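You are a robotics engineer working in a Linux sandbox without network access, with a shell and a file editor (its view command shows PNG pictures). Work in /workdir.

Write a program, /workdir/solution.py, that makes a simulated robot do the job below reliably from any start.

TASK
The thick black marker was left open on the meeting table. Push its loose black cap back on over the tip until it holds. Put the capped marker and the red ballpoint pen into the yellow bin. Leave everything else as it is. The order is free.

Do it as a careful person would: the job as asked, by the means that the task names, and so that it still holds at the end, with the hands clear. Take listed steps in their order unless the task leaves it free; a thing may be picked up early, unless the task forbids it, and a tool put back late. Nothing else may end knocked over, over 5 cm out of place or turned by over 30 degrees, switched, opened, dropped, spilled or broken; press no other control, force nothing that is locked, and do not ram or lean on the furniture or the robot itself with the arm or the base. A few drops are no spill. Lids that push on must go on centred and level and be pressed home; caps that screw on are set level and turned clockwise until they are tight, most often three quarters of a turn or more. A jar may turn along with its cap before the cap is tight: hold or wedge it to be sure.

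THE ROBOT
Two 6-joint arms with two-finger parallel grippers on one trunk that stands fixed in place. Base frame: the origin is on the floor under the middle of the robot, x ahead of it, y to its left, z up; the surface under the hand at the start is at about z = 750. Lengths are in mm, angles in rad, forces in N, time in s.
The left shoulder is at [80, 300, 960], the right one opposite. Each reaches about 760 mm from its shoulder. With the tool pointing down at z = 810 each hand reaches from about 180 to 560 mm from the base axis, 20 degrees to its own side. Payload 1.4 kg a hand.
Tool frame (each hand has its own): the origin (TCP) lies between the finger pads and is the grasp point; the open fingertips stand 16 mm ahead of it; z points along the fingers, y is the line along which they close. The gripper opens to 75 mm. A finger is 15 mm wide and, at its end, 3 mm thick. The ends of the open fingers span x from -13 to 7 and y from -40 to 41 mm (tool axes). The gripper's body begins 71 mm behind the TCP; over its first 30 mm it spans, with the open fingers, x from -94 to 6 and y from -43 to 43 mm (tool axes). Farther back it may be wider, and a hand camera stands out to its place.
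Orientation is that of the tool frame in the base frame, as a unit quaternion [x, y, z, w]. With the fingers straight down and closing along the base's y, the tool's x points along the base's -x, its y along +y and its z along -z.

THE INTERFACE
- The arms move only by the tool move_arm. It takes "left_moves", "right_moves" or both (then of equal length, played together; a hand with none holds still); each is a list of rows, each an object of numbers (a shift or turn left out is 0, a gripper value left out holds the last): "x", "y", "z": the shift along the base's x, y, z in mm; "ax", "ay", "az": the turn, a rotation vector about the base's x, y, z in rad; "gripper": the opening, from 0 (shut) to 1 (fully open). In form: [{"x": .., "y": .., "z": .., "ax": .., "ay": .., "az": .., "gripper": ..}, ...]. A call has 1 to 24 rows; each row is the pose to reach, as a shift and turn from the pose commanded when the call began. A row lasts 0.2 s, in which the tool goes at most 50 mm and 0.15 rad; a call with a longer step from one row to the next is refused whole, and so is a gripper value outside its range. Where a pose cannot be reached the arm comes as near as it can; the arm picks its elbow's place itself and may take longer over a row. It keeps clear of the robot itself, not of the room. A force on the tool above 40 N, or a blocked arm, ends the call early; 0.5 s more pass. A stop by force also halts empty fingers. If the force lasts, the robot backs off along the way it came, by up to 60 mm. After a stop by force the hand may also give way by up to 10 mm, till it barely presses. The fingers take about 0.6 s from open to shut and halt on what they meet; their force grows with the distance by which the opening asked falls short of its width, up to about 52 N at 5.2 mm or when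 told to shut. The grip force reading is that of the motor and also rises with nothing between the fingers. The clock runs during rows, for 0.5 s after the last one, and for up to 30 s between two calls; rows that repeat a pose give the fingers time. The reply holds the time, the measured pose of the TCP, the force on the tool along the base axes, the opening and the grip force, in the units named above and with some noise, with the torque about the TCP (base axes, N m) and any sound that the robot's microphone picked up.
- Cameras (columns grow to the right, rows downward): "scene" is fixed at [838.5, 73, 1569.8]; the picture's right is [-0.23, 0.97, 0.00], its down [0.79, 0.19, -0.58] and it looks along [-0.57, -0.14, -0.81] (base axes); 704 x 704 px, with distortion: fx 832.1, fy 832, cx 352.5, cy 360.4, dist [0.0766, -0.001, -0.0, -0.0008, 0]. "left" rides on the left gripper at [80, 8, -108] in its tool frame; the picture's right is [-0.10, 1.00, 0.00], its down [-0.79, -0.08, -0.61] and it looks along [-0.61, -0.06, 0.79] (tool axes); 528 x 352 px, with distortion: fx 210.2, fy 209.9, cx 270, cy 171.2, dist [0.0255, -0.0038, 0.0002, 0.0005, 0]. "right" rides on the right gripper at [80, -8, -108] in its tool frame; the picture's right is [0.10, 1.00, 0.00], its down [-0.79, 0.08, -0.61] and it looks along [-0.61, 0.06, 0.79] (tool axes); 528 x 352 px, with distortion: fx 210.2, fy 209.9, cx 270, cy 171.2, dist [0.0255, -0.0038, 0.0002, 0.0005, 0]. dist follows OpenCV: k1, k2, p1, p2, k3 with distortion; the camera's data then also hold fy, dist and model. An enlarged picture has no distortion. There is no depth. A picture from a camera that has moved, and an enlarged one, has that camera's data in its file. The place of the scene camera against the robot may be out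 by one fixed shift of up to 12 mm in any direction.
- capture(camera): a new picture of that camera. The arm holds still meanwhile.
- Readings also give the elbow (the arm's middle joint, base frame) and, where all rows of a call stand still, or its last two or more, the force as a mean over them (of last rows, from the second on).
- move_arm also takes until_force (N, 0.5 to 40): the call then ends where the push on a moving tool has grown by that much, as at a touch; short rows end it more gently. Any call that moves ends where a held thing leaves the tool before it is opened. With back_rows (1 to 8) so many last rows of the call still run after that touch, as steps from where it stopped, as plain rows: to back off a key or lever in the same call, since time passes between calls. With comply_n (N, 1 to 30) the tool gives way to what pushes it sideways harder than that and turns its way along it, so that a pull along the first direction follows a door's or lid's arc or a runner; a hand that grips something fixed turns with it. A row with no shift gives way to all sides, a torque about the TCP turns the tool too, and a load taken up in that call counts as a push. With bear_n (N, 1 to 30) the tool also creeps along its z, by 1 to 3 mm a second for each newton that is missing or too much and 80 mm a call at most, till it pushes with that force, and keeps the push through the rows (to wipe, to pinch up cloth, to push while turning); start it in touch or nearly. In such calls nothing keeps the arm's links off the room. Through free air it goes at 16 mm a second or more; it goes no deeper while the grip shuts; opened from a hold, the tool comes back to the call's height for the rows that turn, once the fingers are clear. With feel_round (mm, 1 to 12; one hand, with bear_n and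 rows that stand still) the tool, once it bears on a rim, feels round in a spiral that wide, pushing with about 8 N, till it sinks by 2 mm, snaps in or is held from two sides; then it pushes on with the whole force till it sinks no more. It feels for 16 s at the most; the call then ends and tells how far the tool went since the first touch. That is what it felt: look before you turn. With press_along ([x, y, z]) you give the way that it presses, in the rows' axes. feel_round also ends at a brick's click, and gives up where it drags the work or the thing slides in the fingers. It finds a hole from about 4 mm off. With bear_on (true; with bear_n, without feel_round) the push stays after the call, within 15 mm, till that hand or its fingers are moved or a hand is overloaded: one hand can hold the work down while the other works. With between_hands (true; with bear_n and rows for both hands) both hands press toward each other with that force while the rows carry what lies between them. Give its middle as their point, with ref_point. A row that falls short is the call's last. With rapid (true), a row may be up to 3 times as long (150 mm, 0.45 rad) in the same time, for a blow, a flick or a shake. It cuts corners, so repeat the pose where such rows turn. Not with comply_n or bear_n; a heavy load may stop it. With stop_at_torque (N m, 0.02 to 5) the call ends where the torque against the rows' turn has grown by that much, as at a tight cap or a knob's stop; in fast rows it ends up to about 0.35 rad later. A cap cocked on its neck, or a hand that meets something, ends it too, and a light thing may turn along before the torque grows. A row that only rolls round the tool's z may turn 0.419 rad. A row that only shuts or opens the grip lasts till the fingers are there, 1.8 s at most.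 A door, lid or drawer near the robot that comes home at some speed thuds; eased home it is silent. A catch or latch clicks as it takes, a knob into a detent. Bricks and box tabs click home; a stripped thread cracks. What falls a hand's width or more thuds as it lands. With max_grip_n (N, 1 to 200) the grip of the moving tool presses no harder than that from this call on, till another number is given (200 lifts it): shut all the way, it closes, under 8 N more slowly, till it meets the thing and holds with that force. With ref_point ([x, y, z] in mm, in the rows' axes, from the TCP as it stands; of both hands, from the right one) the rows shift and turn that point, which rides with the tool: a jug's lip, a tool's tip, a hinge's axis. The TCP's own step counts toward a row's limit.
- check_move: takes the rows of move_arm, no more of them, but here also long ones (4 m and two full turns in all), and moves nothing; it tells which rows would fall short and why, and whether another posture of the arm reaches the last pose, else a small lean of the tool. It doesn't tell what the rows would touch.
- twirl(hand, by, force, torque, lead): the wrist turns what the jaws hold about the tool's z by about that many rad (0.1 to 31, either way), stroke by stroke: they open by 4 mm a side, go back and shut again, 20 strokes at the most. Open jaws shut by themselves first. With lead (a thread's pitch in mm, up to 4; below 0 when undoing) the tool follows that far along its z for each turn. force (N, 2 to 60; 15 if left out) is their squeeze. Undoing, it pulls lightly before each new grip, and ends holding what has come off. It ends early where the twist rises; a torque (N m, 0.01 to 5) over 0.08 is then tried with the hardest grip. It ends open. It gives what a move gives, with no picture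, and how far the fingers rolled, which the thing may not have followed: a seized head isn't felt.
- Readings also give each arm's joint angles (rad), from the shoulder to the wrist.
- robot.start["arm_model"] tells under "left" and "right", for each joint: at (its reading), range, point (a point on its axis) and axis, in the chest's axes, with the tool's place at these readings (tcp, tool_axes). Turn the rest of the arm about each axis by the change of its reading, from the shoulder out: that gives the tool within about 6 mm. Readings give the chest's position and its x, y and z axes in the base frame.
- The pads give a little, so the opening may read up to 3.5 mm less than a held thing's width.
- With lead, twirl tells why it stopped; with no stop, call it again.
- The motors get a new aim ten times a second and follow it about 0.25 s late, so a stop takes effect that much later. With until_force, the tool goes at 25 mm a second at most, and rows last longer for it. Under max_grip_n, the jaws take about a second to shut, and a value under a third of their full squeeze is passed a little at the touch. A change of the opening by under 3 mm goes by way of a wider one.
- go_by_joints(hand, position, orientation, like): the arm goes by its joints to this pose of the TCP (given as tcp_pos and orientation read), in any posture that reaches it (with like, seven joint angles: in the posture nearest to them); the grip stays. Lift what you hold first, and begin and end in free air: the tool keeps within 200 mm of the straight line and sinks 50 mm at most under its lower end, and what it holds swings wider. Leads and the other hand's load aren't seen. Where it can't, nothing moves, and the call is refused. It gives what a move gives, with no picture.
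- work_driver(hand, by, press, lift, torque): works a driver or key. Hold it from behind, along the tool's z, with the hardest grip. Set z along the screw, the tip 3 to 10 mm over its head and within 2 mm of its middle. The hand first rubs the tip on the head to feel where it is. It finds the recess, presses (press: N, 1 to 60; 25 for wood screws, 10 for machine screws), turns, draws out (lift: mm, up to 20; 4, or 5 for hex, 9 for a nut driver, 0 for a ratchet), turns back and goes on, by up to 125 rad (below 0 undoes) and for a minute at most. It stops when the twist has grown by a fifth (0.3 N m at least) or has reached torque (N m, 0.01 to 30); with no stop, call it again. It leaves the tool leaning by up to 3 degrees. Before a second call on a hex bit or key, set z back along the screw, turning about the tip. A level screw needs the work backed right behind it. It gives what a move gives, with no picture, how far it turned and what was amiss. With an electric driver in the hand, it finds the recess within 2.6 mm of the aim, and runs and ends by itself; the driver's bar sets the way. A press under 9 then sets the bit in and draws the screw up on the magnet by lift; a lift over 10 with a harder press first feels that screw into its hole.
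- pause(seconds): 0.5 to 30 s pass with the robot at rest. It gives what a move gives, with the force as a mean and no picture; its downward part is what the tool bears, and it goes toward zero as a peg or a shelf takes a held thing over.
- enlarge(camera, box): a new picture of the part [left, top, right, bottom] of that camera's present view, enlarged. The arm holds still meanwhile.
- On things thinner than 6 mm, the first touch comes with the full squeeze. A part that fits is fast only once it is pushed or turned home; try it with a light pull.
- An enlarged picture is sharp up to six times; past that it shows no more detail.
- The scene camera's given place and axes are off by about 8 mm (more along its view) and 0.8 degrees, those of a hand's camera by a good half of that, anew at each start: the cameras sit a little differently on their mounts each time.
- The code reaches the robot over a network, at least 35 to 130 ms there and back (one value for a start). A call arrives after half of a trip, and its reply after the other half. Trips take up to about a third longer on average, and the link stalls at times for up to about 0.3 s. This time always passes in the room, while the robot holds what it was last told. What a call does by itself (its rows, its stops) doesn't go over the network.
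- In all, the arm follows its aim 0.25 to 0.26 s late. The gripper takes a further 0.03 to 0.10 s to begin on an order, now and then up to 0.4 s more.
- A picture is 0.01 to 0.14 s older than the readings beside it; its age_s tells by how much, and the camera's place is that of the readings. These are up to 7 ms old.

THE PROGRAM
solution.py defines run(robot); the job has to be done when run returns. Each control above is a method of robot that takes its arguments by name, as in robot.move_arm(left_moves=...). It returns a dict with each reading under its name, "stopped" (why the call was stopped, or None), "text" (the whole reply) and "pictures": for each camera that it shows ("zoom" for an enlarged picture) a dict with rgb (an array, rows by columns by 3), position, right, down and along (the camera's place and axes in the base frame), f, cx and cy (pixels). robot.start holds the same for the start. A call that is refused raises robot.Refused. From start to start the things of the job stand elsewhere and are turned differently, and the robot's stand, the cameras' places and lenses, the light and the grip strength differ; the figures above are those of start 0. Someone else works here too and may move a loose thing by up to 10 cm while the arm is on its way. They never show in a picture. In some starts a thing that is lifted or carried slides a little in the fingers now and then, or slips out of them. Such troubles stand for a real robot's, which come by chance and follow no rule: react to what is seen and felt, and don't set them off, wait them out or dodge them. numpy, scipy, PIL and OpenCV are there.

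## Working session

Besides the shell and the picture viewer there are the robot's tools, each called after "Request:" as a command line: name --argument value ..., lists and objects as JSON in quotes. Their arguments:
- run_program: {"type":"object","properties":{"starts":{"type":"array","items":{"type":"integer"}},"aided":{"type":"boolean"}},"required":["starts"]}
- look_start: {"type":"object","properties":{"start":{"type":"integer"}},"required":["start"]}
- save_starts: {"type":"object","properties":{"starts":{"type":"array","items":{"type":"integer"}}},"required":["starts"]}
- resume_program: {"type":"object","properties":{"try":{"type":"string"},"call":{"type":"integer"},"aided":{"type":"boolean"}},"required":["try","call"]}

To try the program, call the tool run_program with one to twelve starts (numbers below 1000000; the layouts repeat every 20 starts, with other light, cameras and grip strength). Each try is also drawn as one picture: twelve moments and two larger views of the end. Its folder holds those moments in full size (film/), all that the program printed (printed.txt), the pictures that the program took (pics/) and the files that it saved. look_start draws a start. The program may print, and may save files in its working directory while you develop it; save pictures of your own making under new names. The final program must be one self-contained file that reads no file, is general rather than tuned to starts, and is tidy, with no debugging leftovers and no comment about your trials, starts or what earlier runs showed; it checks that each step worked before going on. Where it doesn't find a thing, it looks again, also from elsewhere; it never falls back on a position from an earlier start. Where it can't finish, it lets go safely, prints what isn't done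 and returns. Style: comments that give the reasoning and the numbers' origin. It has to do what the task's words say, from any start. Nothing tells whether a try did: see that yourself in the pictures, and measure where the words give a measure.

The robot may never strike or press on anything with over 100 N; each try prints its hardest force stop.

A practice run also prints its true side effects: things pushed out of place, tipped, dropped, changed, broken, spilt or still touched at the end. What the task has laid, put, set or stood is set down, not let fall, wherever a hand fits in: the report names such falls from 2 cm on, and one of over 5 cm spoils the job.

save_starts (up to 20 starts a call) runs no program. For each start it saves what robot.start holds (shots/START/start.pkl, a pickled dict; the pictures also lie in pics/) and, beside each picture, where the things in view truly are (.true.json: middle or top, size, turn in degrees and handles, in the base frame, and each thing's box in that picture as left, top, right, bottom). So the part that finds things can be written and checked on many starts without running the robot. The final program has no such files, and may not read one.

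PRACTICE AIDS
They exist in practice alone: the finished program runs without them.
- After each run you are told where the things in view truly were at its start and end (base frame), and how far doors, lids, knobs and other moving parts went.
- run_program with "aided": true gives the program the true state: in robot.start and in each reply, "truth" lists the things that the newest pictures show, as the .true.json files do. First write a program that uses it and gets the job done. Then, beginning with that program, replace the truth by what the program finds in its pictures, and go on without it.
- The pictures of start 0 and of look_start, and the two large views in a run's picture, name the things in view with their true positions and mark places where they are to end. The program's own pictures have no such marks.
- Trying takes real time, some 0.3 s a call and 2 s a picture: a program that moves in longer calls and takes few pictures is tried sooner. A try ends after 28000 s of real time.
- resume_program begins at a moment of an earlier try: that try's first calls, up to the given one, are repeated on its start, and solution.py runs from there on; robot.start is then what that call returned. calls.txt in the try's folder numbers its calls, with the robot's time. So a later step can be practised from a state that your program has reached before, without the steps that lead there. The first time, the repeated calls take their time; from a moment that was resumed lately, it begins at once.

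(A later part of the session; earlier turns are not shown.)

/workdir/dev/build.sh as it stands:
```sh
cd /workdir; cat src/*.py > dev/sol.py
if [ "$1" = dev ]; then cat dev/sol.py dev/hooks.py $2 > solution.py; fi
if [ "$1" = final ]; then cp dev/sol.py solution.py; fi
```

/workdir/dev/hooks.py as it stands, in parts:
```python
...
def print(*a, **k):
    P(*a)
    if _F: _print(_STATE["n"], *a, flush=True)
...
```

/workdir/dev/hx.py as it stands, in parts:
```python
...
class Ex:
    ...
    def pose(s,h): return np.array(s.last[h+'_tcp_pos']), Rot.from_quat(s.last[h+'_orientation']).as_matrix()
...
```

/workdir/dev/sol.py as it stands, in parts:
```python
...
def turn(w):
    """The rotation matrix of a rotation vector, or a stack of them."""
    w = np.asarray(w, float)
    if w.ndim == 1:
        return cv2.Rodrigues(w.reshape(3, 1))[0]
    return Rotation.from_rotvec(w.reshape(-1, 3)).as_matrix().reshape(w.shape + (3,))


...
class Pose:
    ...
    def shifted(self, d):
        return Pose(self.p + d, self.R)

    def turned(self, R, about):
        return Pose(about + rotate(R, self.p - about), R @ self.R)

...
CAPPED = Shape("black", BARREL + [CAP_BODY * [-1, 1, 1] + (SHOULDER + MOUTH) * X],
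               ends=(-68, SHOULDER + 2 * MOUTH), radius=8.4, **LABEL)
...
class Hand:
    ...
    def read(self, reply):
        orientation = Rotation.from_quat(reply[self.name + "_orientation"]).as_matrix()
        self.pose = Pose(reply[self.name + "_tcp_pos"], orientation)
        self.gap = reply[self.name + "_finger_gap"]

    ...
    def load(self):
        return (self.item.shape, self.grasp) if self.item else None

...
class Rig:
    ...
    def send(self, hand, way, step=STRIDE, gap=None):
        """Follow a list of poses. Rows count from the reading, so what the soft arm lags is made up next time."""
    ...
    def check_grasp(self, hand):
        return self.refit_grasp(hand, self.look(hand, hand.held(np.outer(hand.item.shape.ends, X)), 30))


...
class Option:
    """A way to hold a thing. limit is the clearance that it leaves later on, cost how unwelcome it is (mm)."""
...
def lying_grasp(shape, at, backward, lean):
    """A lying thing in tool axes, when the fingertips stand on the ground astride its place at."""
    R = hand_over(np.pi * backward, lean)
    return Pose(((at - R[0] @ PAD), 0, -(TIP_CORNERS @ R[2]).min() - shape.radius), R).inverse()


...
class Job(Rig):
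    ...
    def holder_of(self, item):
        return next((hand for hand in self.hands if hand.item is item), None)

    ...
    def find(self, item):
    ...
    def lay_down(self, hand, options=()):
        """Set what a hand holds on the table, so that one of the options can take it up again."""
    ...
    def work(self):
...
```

View /workdir/runs/018_start75/film.png

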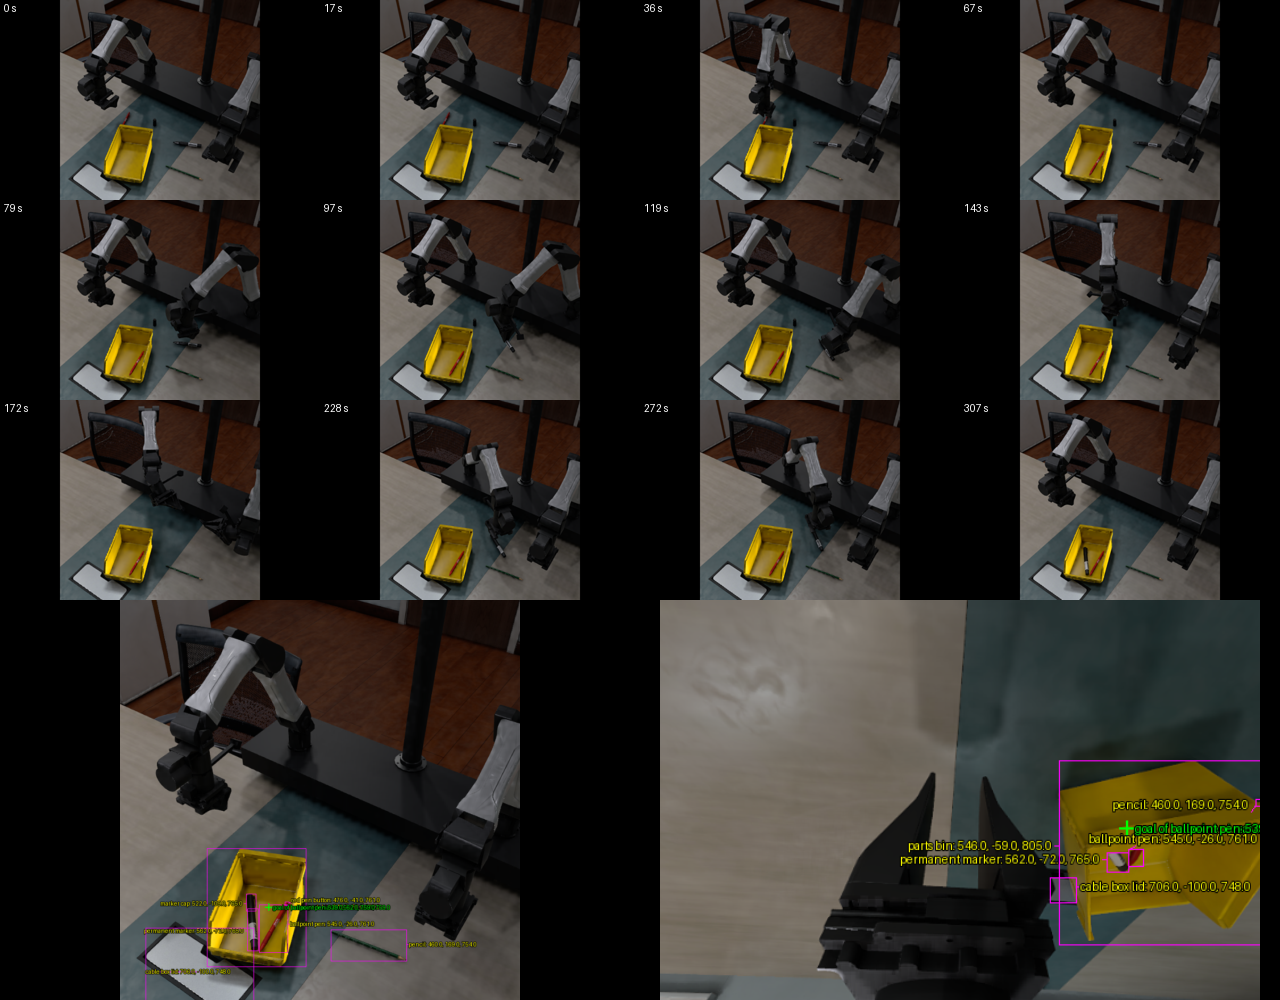

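```bash
cd /workdir && grep -h "slipped" runs/*/printed.txt | wc -l; grep -l "slipped" runs/*/printed.txt; for r in runs/01[5678]*; do echo "$r: $(grep -h '^ *[0-9]* *[0-9.]* pick marker' $r/log.txt | sed 's/.*pick marker//' | tr '\n' ';')"; done | cut -c1-260
```

```text
3
runs/017_start35/printed.txt
runs/018_start75/printed.txt
runs/015_start1:  left grasp [-2.0 0.0 7.6] hd180 el0 lim 99; left grasp [-15.6 -0.0 4.3] hd0 el22 lim 99; right grasp [-49.3 -0.0 32.0] hd0 el-25 lim 9;
runs/015_start10:  left grasp [-2.0 0.0 7.6] hd180 el0 lim 99; left grasp [-15.6 -0.0 4.3] hd0 el22 lim 99; left grasp [-38.4 0.0 18.9] hd180 el14 lim 12;
runs/015_start12:  left grasp [-2.0 0.0 7.6] hd180 el0 lim 99; left grasp [-15.6 -0.0 4.3] hd0 el22 lim 99; right grasp [-38.4 -0.0 18.9] hd0 el-14 lim 17;
runs/015_start13:  left grasp [-2.0 0.0 7.6] hd180 el0 lim 99; left grasp [-15.6 -0.0 4.3] hd0 el22 lim 99; right grasp [-17.0 -0.0 7.6] hd0 el0 lim 19;
runs/015_start14:  left grasp [-2.0 0.0 7.6] hd180 el0 lim 99; left grasp [-15.6 -0.0 4.3] hd0 el22 lim 99; right grasp [-55.0 -0.0 7.6] hd0 el0 lim 16;
runs/015_start15:  left grasp [-2.0 0.0 7.6] hd180 el0 lim 99; left grasp [-15.6 -0.0 4.3] hd0 el22 lim 99; left grasp [-38.4 0.0 18.9] hd180 el14 lim 12;
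runs/015_start16:  left grasp [-19.1 0.0 19.3] hd180 el28 lim 99; left grasp [-15.6 -0.0 4.3] hd0 el22 lim 99; right grasp [-13.0 -0.0 18.4] hd0 el-35 lim 21;
runs/015_start17:  left grasp [-2.0 0.0 7.6] hd180 el0 lim 99; left grasp [-15.6 -0.0 4.3] hd0 el22 lim 99;
runs/015_start18:  left grasp [-2.0 0.0 7.6] hd180 el0 lim 99; left grasp [-15.8 -0.0 5.3] hd0 el16 lim 99; left grasp [-52.9 0.0 22.8] hd180 el14 lim 13;
runs/015_start19:  left grasp [-1.1 0.0 9.7] hd180 el28 lim 99; left grasp [-15.6 -0.0 4.3] hd0 el22 lim 99;
runs/015_start3:  left grasp [-2.0 0.0 7.6] hd180 el0 lim 99; left grasp [-15.6 -0.0 4.3] hd0 el22 lim 99; right grasp [-38.4 -0.0 18.9] hd0 el-14 lim 11;
runs/016_start15:  left grasp [-2.0 0.0 7.6] hd180 el0 lim 99; left grasp [-15.6 -0.0 4.3] hd0 el22 lim 99; left grasp [-38.4 0.0 18.9] hd180 el14 lim 11;
runs/016_start17:  left grasp [-2.0 0.0 7.6] hd180 el0 lim 99; left grasp [-15.6 -0.0 4.3] hd0 el22 lim 99; left grasp [-17.0 -0.0 7.6] hd0 el0 lim 19;
runs/016_start19:  left grasp [-1.1 0.0 9.7] hd180 el28 lim 99; left grasp [-15.6 -0.0 4.3] hd0 el22 lim 99;
runs/016_start23:  left grasp [-2.0 0.0 7.6] hd180 el0 lim 99; left grasp [-15.6 -0.0 4.3] hd0 el22 lim 99; right grasp [-35.7 -0.0 25.7] hd0 el-25 lim 8;
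runs/016_start30:  left grasp [-15.3 -0.0 3.1] hd0 el28 lim 99; left grasp [-52.9 0.0 22.8] hd180 el14 lim 13;
runs/016_start34:  left grasp [-2.0 0.0 7.6] hd180 el0 lim 99; left grasp [-15.6 -0.0 4.3] hd0 el22 lim 99; right grasp [-55.0 -0.0 7.6] hd0 el0 lim 16;
runs/017_start21:  left grasp [-2.0 0.0 7.6] hd180 el0 lim 99; left grasp [-15.6 -0.0 4.3] hd0 el22 lim 99; right grasp [-49.3 -0.0 32.0] hd0 el-25 lim 8;
runs/017_start22:  left grasp [-2.0 0.0 7.6] hd180 el0 lim 99; left grasp [-15.6 -0.0 4.3] hd0 el22 lim 99; right grasp [-17.0 -0.0 7.6] hd0 el0 lim 18;
runs/017_start25:  left grasp [-2.0 0.0 7.6] hd180 el0 lim 99; left grasp [-15.6 -0.0 4.3] hd0 el22 lim 99; right grasp [-40.0 -0.0 7.6] hd0 el0 lim 11;
runs/017_start26:  left grasp [-2.0 0.0 7.6] hd180 el0 lim 99; left grasp [-15.6 -0.0 4.3] hd0 el22 lim 99; left grasp [-35.7 0.0 25.7] hd180 el25 lim 18;
runs/017_start28:  left grasp [-2.0 0.0 7.6] hd180 el0 lim 99; left grasp [-15.6 -0.0 4.3] hd0 el22 lim 99; right grasp [-13.0 -0.0 18.4] hd0 el-35 lim 17;
runs/017_start35:  left grasp [-2.0 0.0 7.6] hd180 el0 lim 99; left grasp [-15.6 -0.0 4.3] hd0 el22 lim 99; right grasp [-55.0 -0.0 7.6] hd0 el0 lim 15; right grasp [-55.0 -0.0 7.6] hd0 el0 lim 15;
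runs/017_start38:  left grasp [-2.0 0.0 7.6] hd180 el0 lim 99; left grasp [-15.6 -0.0 4.3] hd0 el22 lim 99; right grasp [-52.9 -0.0 22.8] hd0 el-14 lim 14;
runs/017_start41:  left grasp [-2.0 0.0 7.6] hd180 el0 lim 99; left grasp [-15.6 -0.0 4.3] hd0 el22 lim 99; right grasp [-44.2 -0.0 40.2] hd0 el-35 lim 8; left grasp [-44.2 0.0 40.2] hd180 el35 lim 8;
runs/017_start43:  left grasp [-2.0 0.0 7.6] hd180 el0 lim 99; left grasp [-15.6 -0.0 4.3] hd0 el22 lim 99; right grasp [-49.3 -0.0 32.0] hd0 el-25 lim 12;
runs/017_start45:  left grasp [-2.0 0.0 7.6] hd180 el0 lim 99; left grasp [-15.6 -0.0 4.3] hd0 el22 lim 99; right grasp [-38.4 -0.0 18.9] hd0 el-14 lim 13;
runs/017_start50:  left grasp [-2.0 0.0 7.6] hd180 el0 lim 99; left grasp [-15.6 -0.0 4.3] hd0 el22 lim 99; right grasp [-55.0 -0.0 7.6] hd0 el0 lim 14;
runs/017_start57:  left grasp [-2.0 0.0 7.6] hd180 el0 lim 99; left grasp [-15.6 -0.0 4.3] hd0 el22 lim 99; left grasp [-16.2 0.0 13.0] hd180 el14 lim 20;
runs/018_start61:  left grasp [-2.0 0.0 7.6] hd180 el0 lim 99; left grasp [-15.6 -0.0 4.3] hd0 el22 lim 99; right grasp [-52.9 -0.0 22.8] hd0 el-14 lim 8;
runs/018_start62:  left grasp [-2.0 0.0 7.6] hd180 el0 lim 99; left grasp [-15.6 -0.0 4.3] hd0 el22 lim 99; right grasp [-17.0 -0.0 7.6] hd0 el0 lim 17;
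runs/018_start63:  left grasp [-2.0 0.0 7.6] hd180 el0 lim 99; left grasp [-15.6 -0.0 4.3] hd0 el22 lim 99; right grasp [-49.3 -0.0 32.0] hd0 el-25 lim 12; right grasp [-35.7 -0.0 25.7] hd0 el-25 lim 11;
runs/018_start64:  left grasp [-2.0 0.0 7.6] hd180 el0 lim 99; left grasp [-15.6 -0.0 4.3] hd0 el22 lim 99; right grasp [-13.0 -0.0 18.4] hd0 el-35 lim 20;
runs/018_start65:  left grasp [-2.0 0.0 7.6] hd180 el0 lim 99; left grasp [-15.6 -0.0 4.3] hd0 el22 lim 99; right grasp [-16.2 -0.0 13.0] hd0 el-14 lim 18;
runs/018_start66:  left grasp [-2.0 0.0 7.6] hd180 el0 lim 99; left grasp [-15.6 -0.0 4.3] hd0 el22 lim 99; left grasp [-44.2 0.0 40.2] hd180 el35 lim 19; left grasp [-31.9 0.0 31.6] hd180 el35 lim 16; left grasp [-35.7 0.0 25.7] hd180 el25 lim 16;
runs/018_start68:  left grasp [-2.0 0.0 7.6] hd180 el0 lim 99; left grasp [-15.6 -0.0 4.3] hd0 el22 lim 99; right grasp [-38.4 -0.0 18.9] hd0 el-14 lim 18;
runs/018_start70:  left grasp [-2.0 0.0 7.6] hd180 el0 lim 99; left grasp [-15.6 -0.0 4.3] hd0 el22 lim 99; left grasp [-49.3 0.0 32.0] hd180 el25 lim 14;
runs/018_start75:  left grasp [-2.0 0.0 7.6] hd180 el0 lim 99; left grasp [-15.6 -0.0 4.3] hd0 el22 lim 99; right grasp [-55.0 -0.0 7.6] hd0 el0 lim 14; right grasp [-55.0 -0.0 7.6] hd0 el0 lim 16; right grasp [-55.0 -0.0 7.6] hd0 el0 lim 16;
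runs/018_start78:  left grasp [-2.0 0.0 7.6] hd180 el0 lim 99; left grasp [-15.6 -0.0 4.3] hd0 el22 lim 99; right grasp [-38.4 -0.0 18.9] hd0 el-14 lim 12;
runs/018_start81:  left grasp [-2.0 0.0 7.6] hd180 el0 lim 99; left grasp [-15.6 -0.0 4.3] hd0 el22 lim 99; right grasp [-49.3 -0.0 32.0] hd0 el-25 lim 9;
runs/018_start83:  left grasp [-1.7 0.0 9.1] hd180 el14 lim 99; left grasp [-15.6 -0.0 4.3] hd0 el22 lim 99; right grasp [-38.4 -0.0 18.9] hd0 el-14 lim 9;
```

```bash
cd /workdir && cat > dev/t40.py <<'EOF'
import sys,glob,pickle; import numpy as np
for d in sorted(sum([glob.glob(f'/workdir/runs/{p}*') for p in sys.argv[1:]],[])):
    log=pickle.load(open(d+'/rec.pkl','rb')); txt=open(d+'/log.txt').read().splitlines()
    pick=None
    for l in txt:
        w=l.split()
        if len(w)>3 and w[2]=='pick': pick=l
        if '-> shut' in l and 'marker' in pick:
            n=int(w[0]); h=w[4]
            if n<100: continue
            out=[]
            for k in range(n-2,min(n+8,len(log))):
                name,kw,o=log[k]
                if name=='move_arm' or name=='pause': out.append('%.1f/%.0f%s'%(o[h+'_finger_gap'],o[h+'_gripper_force'],'!' if o['stopped'] else ''))
            print(d[-11:],n,pick.split('marker')[1][:48],' '.join(out))
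EOF
python3 dev/t40.py 015 016 017 018; ls runs/018_start75/pics | tail -32 | tr '\n' ' '
```

```text
/015_start1 145  right grasp [-49.3 -0.0 32.0] hd0 el-25 lim 9 42.7/0 19.4/3 18.3/47 18.3/46 18.3/46 18.2/46
015_start10 182  left grasp [-38.4 0.0 18.9] hd180 el14 lim 12 42.6/0 16.7/6 15.9/54 15.9/53 15.9/53 15.9/53
015_start12 155  right grasp [-38.4 -0.0 18.9] hd0 el-14 lim 17 42.7/0 17.3/7 16.6/57 16.6/56 16.6/57 16.6/57
015_start13 166  right grasp [-17.0 -0.0 7.6] hd0 el0 lim 19 42.6/0 16.7/4 15.7/53 15.7/53 15.7/53 15.7/53
015_start14 192  right grasp [-55.0 -0.0 7.6] hd0 el0 lim 16 42.5/0 19.2/7 18.5/55 18.5/54 18.5/54 18.5/55
015_start15 146  left grasp [-38.4 0.0 18.9] hd180 el14 lim 12 42.8/0 16.8/7 15.6/56 15.6/56 15.6/57 15.6/56
015_start16 161  right grasp [-13.0 -0.0 18.4] hd0 el-35 lim 21 42.5/0 16.7/5 16.0/47 16.0/47 16.0/48 16.0/48
015_start18 174  left grasp [-52.9 0.0 22.8] hd180 el14 lim 13 42.8/0 16.5/7 15.9/57 15.7/57 15.7/57 15.7/57
/015_start3 173  right grasp [-38.4 -0.0 18.9] hd0 el-14 lim 11 42.1/0 16.9/6 16.2/45 16.2/45 16.2/44 16.2/45
016_start15 147  left grasp [-38.4 0.0 18.9] hd180 el14 lim 11 42.6/0 16.3/6 15.7/54 15.7/53 15.7/53 15.7/53
016_start17 140  left grasp [-17.0 -0.0 7.6] hd0 el0 lim 19 42.9/0 16.7/6 15.7/46 15.7/46 15.7/46 15.6/46 15.6/47
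016_start23 146  right grasp [-35.7 -0.0 25.7] hd0 el-25 lim 8 42.4/0 16.6/6 15.9/49 15.9/49 15.7/48 15.7/49
016_start30 126  left grasp [-52.9 0.0 22.8] hd180 el14 lim 13 42.8/0 16.3/6 15.8/49 15.8/49 15.8/48 15.8/49
016_start34 147  right grasp [-55.0 -0.0 7.6] hd0 el0 lim 16 42.4/0 19.5/6 18.8/55 18.8/55 18.8/55 18.8/55
017_start21 141  right grasp [-49.3 -0.0 32.0] hd0 el-25 lim 8 42.8/0 18.5/6 18.0/54 18.0/54 18.0/53 18.0/54
017_start22 144  right grasp [-17.0 -0.0 7.6] hd0 el0 lim 18 42.4/0 16.8/4 16.0/45 16.0/45 16.0/44 16.0/44
017_start25 160  right grasp [-40.0 -0.0 7.6] hd0 el0 lim 11 43.1/0 18.7/6 18.1/53 18.1/53 18.1/53 18.1/53
017_start26 153  left grasp [-35.7 0.0 25.7] hd180 el25 lim 18 42.8/0 16.9/5 15.7/43 15.6/43 15.6/43 15.6/43
017_start28 152  right grasp [-13.0 -0.0 18.4] hd0 el-35 lim 17 42.6/0 16.5/6 15.8/57 15.8/57 15.8/57 15.8/57
017_start35 143  right grasp [-55.0 -0.0 7.6] hd0 el0 lim 15 42.2/0 19.5/7 18.7/60 0.0/43! 0.0/43 30.0/0 42.8/0
017_start35 159  right grasp [-55.0 -0.0 7.6] hd0 el0 lim 15 42.8/0 18.6/8 18.2/61 18.2/60 18.2/60 18.2/60
017_start38 168  right grasp [-52.9 -0.0 22.8] hd0 el-14 lim 14 42.0/0 19.9/5 18.6/58 18.6/57 18.5/57 18.5/57
017_start41 166  left grasp [-44.2 0.0 40.2] hd180 el35 lim 8 42.7/0 16.5/5 15.8/48 15.7/47 15.7/47 15.7/47
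017_start43 165  right grasp [-49.3 -0.0 32.0] hd0 el-25 lim 12 42.3/0 20.3/8 19.6/54 19.6/54 19.6/54 19.6/54
017_start45 167  right grasp [-38.4 -0.0 18.9] hd0 el-14 lim 13 42.4/0 19.4/6 18.9/53 18.9/52 18.9/52 18.9/52
017_start50 168  right grasp [-55.0 -0.0 7.6] hd0 el0 lim 14 42.5/0 18.2/7 17.4/57 17.4/57 17.1/57 17.1/57
017_start57 139  left grasp [-16.2 0.0 13.0] hd180 el14 lim 20 42.5/0 16.4/6 16.0/53 16.0/54 16.0/53 16.0/53
018_start61 143  right grasp [-52.9 -0.0 22.8] hd0 el-14 lim 8 42.9/0 20.1/6 19.2/50 19.2/50 19.2/49 19.2/50
018_start62 154  right grasp [-17.0 -0.0 7.6] hd0 el0 lim 17 42.4/0 16.7/6 15.8/51 15.8/51 15.8/51 15.8/51
018_start63 152  right grasp [-49.3 -0.0 32.0] hd0 el-25 lim 12 43.1/0 20.2/6 19.5/52 19.5/53 19.5/52 19.5/52 19.5/52
018_start63 173  right grasp [-35.7 -0.0 25.7] hd0 el-25 lim 11 42.6/0 17.4/7 16.4/48 16.4/47 16.1/46 16.1/46
018_start64 147  right grasp [-13.0 -0.0 18.4] hd0 el-35 lim 20 42.3/0 16.6/6 15.4/55 15.4/55 15.4/55 15.4/55
018_start65 153  right grasp [-16.2 -0.0 13.0] hd0 el-14 lim 18 42.3/0 17.1/6 15.9/53 15.9/53 15.9/52 15.9/53
018_start66 176  left grasp [-35.7 0.0 25.7] hd180 el25 lim 16 43.0/0 16.9/4 16.0/46 16.0/45 16.0/46 16.0/45
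018_start68 145  right grasp [-38.4 -0.0 18.9] hd0 el-14 lim 18 42.6/0 19.6/7 18.8/57 18.6/57 18.6/57 18.6/57
018_start70 150  left grasp [-49.3 0.0 32.0] hd180 el25 lim 14 42.7/0 17.0/7 16.1/56 16.1/55 15.9/54 15.9/56
018_start75 145  right grasp [-55.0 -0.0 7.6] hd0 el0 lim 14 42.6/0 19.6/7 18.6/59 18.6/59 0.0/46! 0.0/46 29.9/0 43.0/0
018_start75 162  right grasp [-55.0 -0.0 7.6] hd0 el0 lim 16 43.0/0 17.6/7 16.8/60 0.0/43! 0.0/43 29.9/0 43.2/0
018_start75 177  right grasp [-55.0 -0.0 7.6] hd0 el0 lim 16 43.2/0 16.9/7 16.0/60 16.0/60 16.0/60 16.0/59
018_start78 156  right grasp [-38.4 -0.0 18.9] hd0 el-14 lim 12 42.4/0 19.3/5 18.6/57 18.6/57 18.6/57 18.6/57
018_start81 156  right grasp [-49.3 -0.0 32.0] hd0 el-25 lim 9 43.5/0 20.2/8 19.7/50 19.7/50 19.7/50 19.7/50
018_start83 162  right grasp [-38.4 -0.0 18.9] hd0 el-14 lim 9 42.3/0 19.4/8 18.9/54 18.9/54 18.9/54 18.9/55
164_zoom.json 164_zoom.png 166_zoom.json 166_zoom.png 172_zoom.json 172_zoom.png 177_zoom.json 177_zoom.png 179_scene.json 179_scene.png 180_zoom.json 180_zoom.png 182_zoom.json 182_zoom.png 193_zoom.json 193_zoom.png 195_scene.json 195_scene.png 196_zoom.json 196_zoom.png 199_zoom.json 199_zoom.png 206_zoom.json 206_zoom.png 209_scene.json 209_scene.png 210_zoom.json 210_zoom.png 211_right.json 211_right.png 221_zoom.json 221_zoom.png 
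```

```bash
cd /workdir && ls dev; grep -l "_experiment" dev/*.py; cat dev/rp.py
```

```text
base.py
build.sh
collect.py
collect2.py
dv.py
e1.py
e2.py
e3.py
e4.py
errs.py
hooks.py
hx.py
lg.sh
multi.py
rp.py
sheet.py
sol.py
t1.py
t10.py
t11.py
t12.py
t13.py
t14.py
t15.py
t16.py
t17.py
t2.py
t20.py
t21.py
t21d.py
t22.py
t23.py
t24.py
t25.py
t26.py
t27.py
t28.py
t29.py
t3.py
t30.py
t31.py
t32.py
t33.py
t34.py
t35.py
t36.py
t37.py
t38.py
t39.py
t4.py
t40.py
t5.py
t6.py
t7.py
t8.py
t9.py
tset.py
dev/hooks.py
"""Offline access to a recorded run: python rp.py RUN  (replay), or import and use Rec."""
import sys,glob,pickle,os,json
import numpy as np, cv2
class Refused(Exception): pass
class End(BaseException): pass
def rundir(run):
    if os.path.isdir('/workdir/runs/'+run): return '/workdir/runs/'+run
    return [d for d in sorted(glob.glob(f'/workdir/runs/{run}*'))][0]
class Rec:
    def __init__(s,run):
        s.dir=rundir(run); s.log=pickle.load(open(s.dir+'/rec.pkl','rb'))
        fs=sorted(glob.glob(s.dir+'/pics/*.png'),key=lambda f:int(os.path.basename(f).split('_')[0]))
        s.files={}
        first=[f for f in fs if os.path.basename(f).startswith('000_')]; rest=[f for f in fs if f not in first]
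        s.files[0]={os.path.basename(f)[4:-4]:f for f in first}; k=0
        for n,(name,kw,r) in enumerate(s.log):
            if n and r.get('pictures'):
                s.files[n]={}
                for c in r['pictures']:
                    if k<len(rest): s.files[n][c]=rest[k]
                    k+=1
    def reply(s,n):
        r=dict(s.log[n][2])
        if r.get('pictures'):
            r['pictures']={c:{**p,'rgb':np.ascontiguousarray(cv2.imread(s.files[n][c])[...,::-1])} for c,p in r['pictures'].items()}
        return r
class Fake:
    Refused=Refused
    def __init__(s,rec,stop=10**9): s.rec=rec; s.n=0; s.stop=stop; s.start=rec.reply(0)
    def __getattr__(s,name):
        def call(**kw):
            s.n+=1
            if s.n>=len(s.rec.log) or s.n>s.stop: raise End('end of record')
            was=s.rec.log[s.n][0]
            if was!=name:
                if {was,name}=={'capture','enlarge'}:
                    r=s.rec.reply(s.n); p=list(r['pictures'].values())[0]; r['pictures']={'zoom':p,kw['camera']:p}; return r
                raise End(f'diverged at {s.n}: recorded {was}, asked {name}')
            return s.rec.reply(s.n)
        return call
def replay(run,show=(),stop=None,src=None,cols=3,w=600):
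    rec=Rec(run); g={'__name__':'sol','_REPLAY':True}
    code=open(src or rec.dir+'/solution.py').read() if src!='new' else open('/workdir/dev/sol.py').read()+open('/workdir/dev/hooks.py').read()
    exec(compile(code,'sol','exec'),g); ims={}
    import dv
    def _SHOW(name,view,shape,r,args):
        n=g['_STATE']['n']
        if n not in show: return
        key=(n,id(view))
        if key not in ims:
            im=dv.G(view.rgb); im[view.free==0]=(im[view.free==0]*0.75+np.array([0,0,60])).astype(np.uint8)
            cv2.putText(im,str(n),(3,14),0,0.5,(255,255,0)); ims[key]=[im,view,[]]
        for x in (r[:3] if isinstance(r,list) else [r]):
            if x is not None: ims[key][2].append((x.score*min(1,x.seen*2),shape,getattr(x,'seeming',x.pose),name))
    g['_SHOW']=_SHOW
    g['run'](Fake(rec,stop or (max(show) if show else 10**9)))
    out=[]
    for im,view,fits in ims.values():
        best={}
        for f in sorted(fits,key=lambda f:f[0]): best[(f[1].ends,f[3]=='spot')]=f
        for _,shape,pose,name in best.values():
            P,nn=g['outline'](view,shape,pose,2.0); uv=view.project(pose(P))
            for u,ok in zip(uv,view.shows(uv)):
                if abs(u).max()<5000: cv2.circle(im,(int(round(u[0])),int(round(u[1]))),1,((255,128,0) if name=='spot' else (255,0,0)) if ok else (0,0,255),-1)
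        out.append(im)
    if out: dv.save(out,cols,w)
if __name__=='__main__':
    a=sys.argv[2:]; new='new' in a; a=[x for x in a if x!='new']; opt={k:int(v) for k,v in (x.split('=') for x in a if '=' in x)}
    replay(sys.argv[1],[int(x) for x in a if '=' not in x],src='new' if new else None,**opt)
```

```bash
cd /workdir && python3 - <<'EOF'
from PIL import Image
import glob
fs=sorted(glob.glob('runs/018_start75/pics/*_zoom.png'))
print([f[-12:] for f in fs][-16:])
EOF
sed -n 140,150p runs/018_start75/calls.txt | cut -c1-200
```

```text
['139_zoom.png', '150_zoom.png', '154_zoom.png', '159_zoom.png', '164_zoom.png', '166_zoom.png', '172_zoom.png', '177_zoom.png', '180_zoom.png', '182_zoom.png', '193_zoom.png', '196_zoom.png', '199_zoom.png', '206_zoom.png', '210_zoom.png', '221_zoom.png']
140 230.3 s move_arm
141 230.4 s enlarge
142 231.5 s move_arm
143 233.7 s move_arm
144 236.8 s move_arm
145 237.7 s move_arm
146 239.5 s move_arm
147 239.6 s enlarge
148 242.2 s move_arm
149 243.3 s pause
150 244.4 s move_arm
```

```bash
cd /workdir/dev && python3 rp.py 018_start75 141 147 156 179 w=700 cols=2 > /dev/null; ls -la ../pics/a.png
```

```text
-rw-r--r-- 1 agent agent 1393571 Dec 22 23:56 ../pics/a.png
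```

View /workdir/pics/a.png

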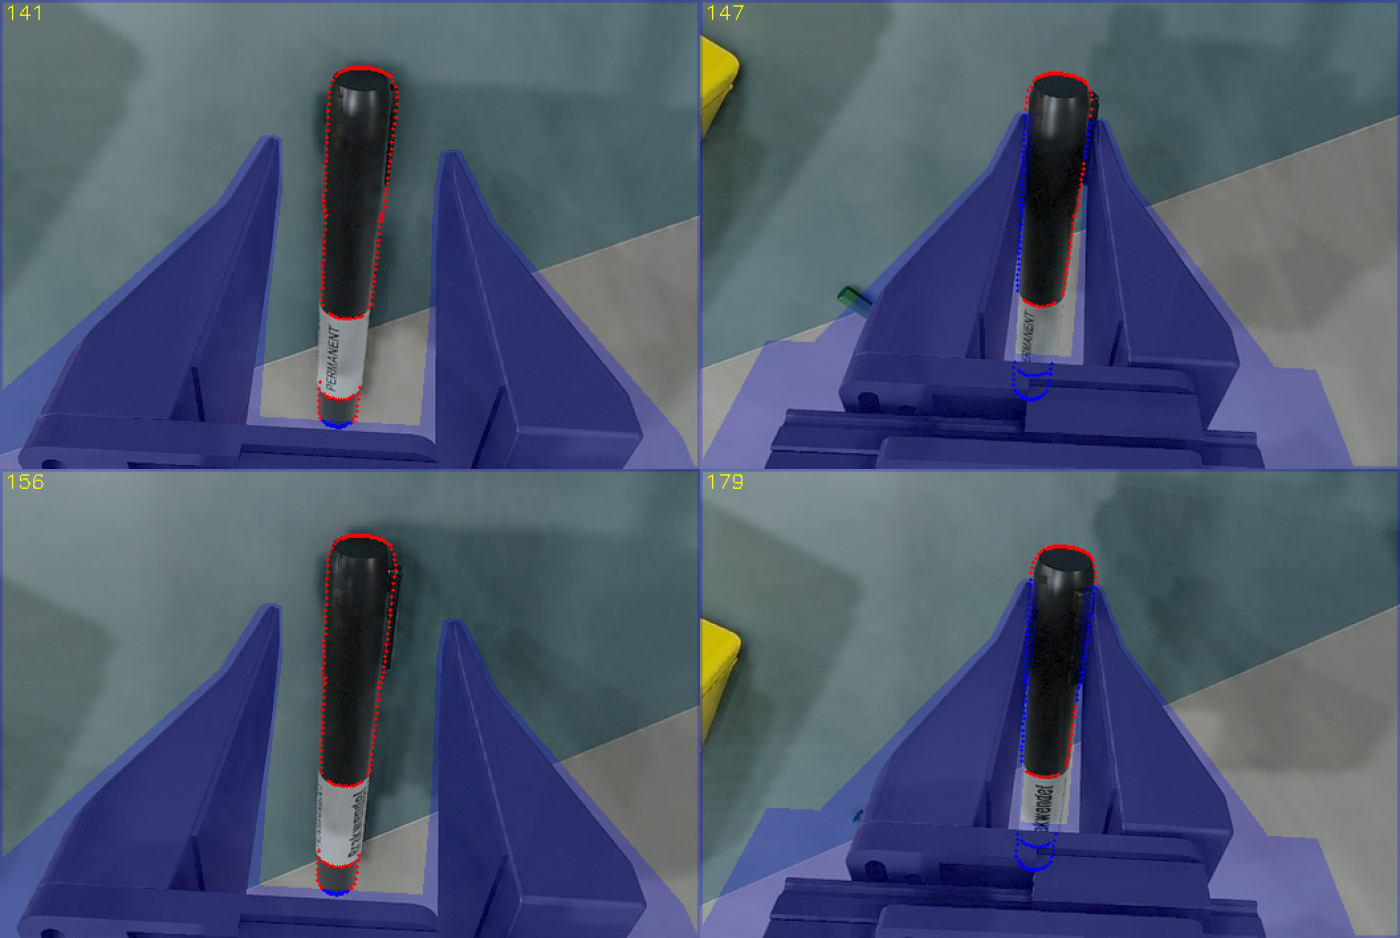

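```bash
cd /workdir && cat > dev/e5.py <<'EOF'
def _experiment(robot):
    import pickle
    first = pickle.load(open("/workdir/shots/75/start.pkl", "rb")) if False else None
    job = Job(robot)
    calls = dict(n=0)
    orig = job.put_away
    def put_away(item):
        if item is job.pen:
            job.put_in.append(item); return
        if calls["n"] >= 10:
            if job.holder_of(item): job.lay_down(job.holder_of(item))
            job.put_in.append(item); return
        right = job.hands[1]
        k = calls["n"]
        at, back = ((53, 0), (15, 0))[k % 2 if k > 3 else 0]
        wanted = [Option(right, lying_grasp(CAPPED, at, back, 0.0), 0)]
        if job.holder_of(item):
            return job.lay_down(job.holder_of(item), wanted)
        job.find(item)
        calls["n"] += 1
        print("TRIAL", k, at)
        job.pick(item, wanted[0])
        g0 = right.gap
        job.send(right, [right.pose.shifted([0, -40, 20]).turned(turn(0.5 * Z), right.pose.p), right.pose])
        job.check_grasp(right)
        print("HELD", at, "gap %.1f %.1f" % (g0, right.gap), right.grasp.p.round(1))
    job.put_away = put_away
    job.work()
PATIENCE = 40
_MAX = 520
EOF
bash dev/build.sh dev dev/e5.py
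```

```text
(no output)
```

Request:
run_program --starts '[75,50,38]' --aided true

```text
start 75: the program ran to its end; ended at 427 s after 313 calls; force stops 0; side effects: none; picture: runs/019_start75/film.png
truly, at the start (base frame, mm): permanent marker middle [319.0, 102.0, 758.0], turned -97.0 degrees; parts bin middle [546.0, -59.0, 805.0], turned 23.0 degrees; ballpoint pen middle [374.0, -237.0, 755.0], turned -70.0 degrees; red pen button middle [308.0, -262.0, 755.0], slid to -0.0 (shut 0.0, open 5.0); pencil middle [460.0, 169.0, 754.0], turned -85.0 degrees; marker cap middle [301.0, -100.0, 771.0], turned -90.0 degrees; ballpoint pen middle [570.0, 595.0, 755.0], turned 169.0 degrees; cable box lid middle [706.0, -100.0, 748.0], turned to -0.0 degrees (shut 0.0, open 105.0); clear pen button middle [584.0, 665.0, 755.0], slid to -0.0 (shut 0.0, open 5.0); ballpoint pen middle [657.0, 618.0, 755.0], turned 26.0 degrees
truly, at the end (base frame, mm): permanent marker middle [294.0, 71.0, 759.0], turned 169.0 degrees; parts bin middle [546.0, -59.0, 805.0], turned 23.0 degrees; ballpoint pen middle [374.0, -237.0, 755.0], turned -70.0 degrees; red pen button middle [308.0, -262.0, 755.0], slid to -0.0 (shut 0.0, open 5.0); pencil middle [460.0, 169.0, 754.0], turned -85.0 degrees; marker cap middle [282.0, 18.0, 758.0], turned 169.0 degrees; cable box lid middle [706.0, -100.0, 748.0], turned to -0.0 degrees (shut 0.0, open 105.0)
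truly, parts that move: red pen button slides from 0 (shut) to 5 (open) mm: -0 at the start, -0 to -0 on the way, -0 at the end; cable box lid turns from 0 (shut) to 105 (open) degrees: -0 at the start, -0 to -0 on the way, -0 at the end; clear pen button slides from 0 (shut) to 5 (open) mm: -0 at the start, -0 to -0 on the way, -0 at the end
103 TRIAL 0 53
121 HELD 53 gap 18.4 18.4 [-49.5  -1.   10. ]
129 TRIAL 1 53
142 HELD 53 gap 18.6 18.6 [-55.   -1.8   8.6]
151 TRIAL 2 53
164 HELD 53 gap 18.5 18.5 [-54.5  -1.3   8.7]
172 TRIAL 3 53
183 Setback: the marker slipped out of the right hand.
185 TRIAL 4 53
198 HELD 53 gap 18.7 18.7 [-54.8  -1.3   8.4]
206 TRIAL 5 15
219 HELD 15 gap 15.7 15.7 [-15.5   0.6   8.8]
227 TRIAL 6 53
240 HELD 53 gap 18.3 18.3 [-54.1  -1.    8.1]
248 TRIAL 7 15
261 HELD 15 gap 16.0 16.0 [-15.9   0.6   8.9]
270 TRIAL 8 53
283 HELD 53 gap 18.5 18.5 [-54.8  -0.9   8.2]
291 TRIAL 9 15
305 HELD 15 gap 15.8 15.8 [-12.7   0.6   9.2]

start 50: the program ran to its end; ended at 484 s after 335 calls; force stops 0; side effects: none; picture: runs/019_start50/film.png
truly, at the start (base frame, mm): permanent marker middle [369.0, 202.0, 758.0], turned -97.0 degrees; parts bin middle [557.0, -6.0, 805.0], turned -4.0 degrees; ballpoint pen middle [424.0, -137.0, 755.0], turned -70.0 degrees; pencil middle [510.0, 269.0, 754.0], turned -85.0 degrees; red pen button middle [358.0, -162.0, 755.0], slid to -0.0 (shut 0.0, open 5.0); marker cap middle [351.0, 0.0, 771.0], turned -90.0 degrees
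truly, at the end (base frame, mm): permanent marker middle [363.0, -2.0, 759.0], turned 12.0 degrees; parts bin middle [557.0, -6.0, 805.0], turned -4.0 degrees; ballpoint pen middle [424.0, -137.0, 755.0], turned -70.0 degrees; pencil middle [510.0, 269.0, 754.0], turned -85.0 degrees; red pen button middle [358.0, -162.0, 755.0], slid to -0.0 (shut 0.0, open 5.0); marker cap middle [376.0, -54.0, 758.0], turned -168.0 degrees
truly, parts that move: red pen button slides from 0 (shut) to 5 (open) mm: -0 at the start, -0 to -0 on the way, -0 at the end; cable box lid turns from 0 (shut) to 105 (open) degrees: -0 at the start, -0 to -0 on the way, -0 at the end
111 TRIAL 0 53
129 HELD 53 gap 18.8 18.8 [-56.4   2.5  12.6]
137 TRIAL 1 53
151 HELD 53 gap 18.3 18.3 [-54.8   1.   11.2]
160 TRIAL 2 53
175 Setback: the marker slipped out of the right hand.
177 TRIAL 3 53
190 HELD 53 gap 18.2 18.1 [-54.9  -0.4   8.9]
198 TRIAL 4 53
211 HELD 53 gap 18.9 18.9 [-60.3   1.6  14.1]
225 TRIAL 5 15
239 HELD 15 gap 15.5 15.5 [-17.9  -0.5  11. ]
247 TRIAL 6 53
260 HELD 53 gap 19.2 19.2 [-58.    1.9  12.1]
268 TRIAL 7 15
281 HELD 15 gap 15.8 15.8 [-17.2  -0.2  11.6]
289 TRIAL 8 53
303 HELD 53 gap 19.7 19.7 [-58.6   2.   11.4]
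312 TRIAL 9 15
327 HELD 15 gap 16.1 16.1 [-13.8  -0.3  11.3]

start 38: the program ran to its end; ended at 294 s after 312 calls; force stops 0; side effects: none; picture: runs/019_start38/film.png
truly, at the start (base frame, mm): permanent marker middle [319.0, 102.0, 758.0], turned -97.0 degrees; parts bin middle [558.0, -50.0, 805.0], turned 8.0 degrees; ballpoint pen middle [374.0, -237.0, 755.0], turned -70.0 degrees; red pen button middle [308.0, -262.0, 755.0], slid to -0.0 (shut 0.0, open 5.0); pencil middle [460.0, 169.0, 754.0], turned -85.0 degrees; marker cap middle [301.0, -100.0, 771.0], turned -90.0 degrees; ballpoint pen middle [570.0, 595.0, 755.0], turned 169.0 degrees; cable box lid middle [706.0, -100.0, 748.0], turned to -0.0 degrees (shut 0.0, open 105.0); clear pen button middle [584.0, 665.0, 755.0], slid to -0.0 (shut 0.0, open 5.0); ballpoint pen middle [657.0, 618.0, 755.0], turned 26.0 degrees
truly, at the end (base frame, mm): permanent marker middle [319.0, 102.0, 758.0], turned -97.0 degrees; parts bin middle [514.0, -20.0, 805.0], turned 8.0 degrees; ballpoint pen middle [374.0, -237.0, 755.0], turned -70.0 degrees; red pen button middle [308.0, -262.0, 755.0], slid to -0.0 (shut 0.0, open 5.0); pencil middle [460.0, 169.0, 754.0], turned -85.0 degrees; marker cap middle [301.0, -100.0, 771.0], turned -90.0 degrees; cable box lid middle [706.0, -100.0, 748.0], turned to -0.0 degrees (shut 0.0, open 105.0)
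truly, parts that move: red pen button slides from 0 (shut) to 5 (open) mm: -0 at the start, -0 to -0 on the way, -0 at the end; cable box lid turns from 0 (shut) to 105 (open) degrees: -0 at the start, -0 to -0 on the way, -0 at the end; clear pen button slides from 0 (shut) to 5 (open) mm: -0 at the start, -0 to -0 on the way, -0 at the end
7 Setback: the bin has been moved.
22 Setback: the marker is no longer where it was.
29 Setback: the marker is no longer where it was.
36 Setback: the marker is no longer where it was.
45 Setback: the marker is no longer where it was.
52 Setback: the marker is no longer where it was.
60 Setback: the marker is no longer where it was.
68 Setback: the marker is no longer where it was.
75 Setback: the marker is no longer where it was.
82 Setback: the marker is no longer where it was.
90 Setback: the marker is no longer where it was.
97 Setback: the marker is no longer where it was.
104 Setback: the marker is no longer where it was.
111 Setback: the marker is no longer where it was.
118 Setback: the marker is no longer where it was.
126 Setback: the marker is no longer where it was.
133 Setback: the marker is no longer where it was.
140 Setback: the marker is no longer where it was.
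147 Setback: the marker is no longer where it was.
155 Setback: the marker is no longer where it was.
162 Setback: the marker is no longer where it was.
171 Setback: the marker is no longer where it was.
179 Setback: the marker is no longer where it was.
188 Setback: the marker is no longer where it was.
195 Setback: the marker is no longer where it was.
203 Setback: the marker is no longer where it was.
210 Setback: the marker is no longer where it was.
218 Setback: the marker is no longer where it was.
225 Setback: the marker is no longer where it was.
233 Setback: the marker is no longer where it was.
241 Setback: the marker is no longer where it was.
248 Setback: the marker is no longer where it was.
256 Setback: the marker is no longer where it was.
264 Setback: the marker is no longer where it was.
271 Setback: the marker is no longer where it was.
278 Setback: the marker is no longer where it was.
285 Setback: the marker is no longer where it was.
292 Setback: the marker is no longer where it was.
301 Setback: the marker is no longer where it was.
310 Setback: the marker is no longer where it was.
312 Not done: the cap is not on the marker.
```

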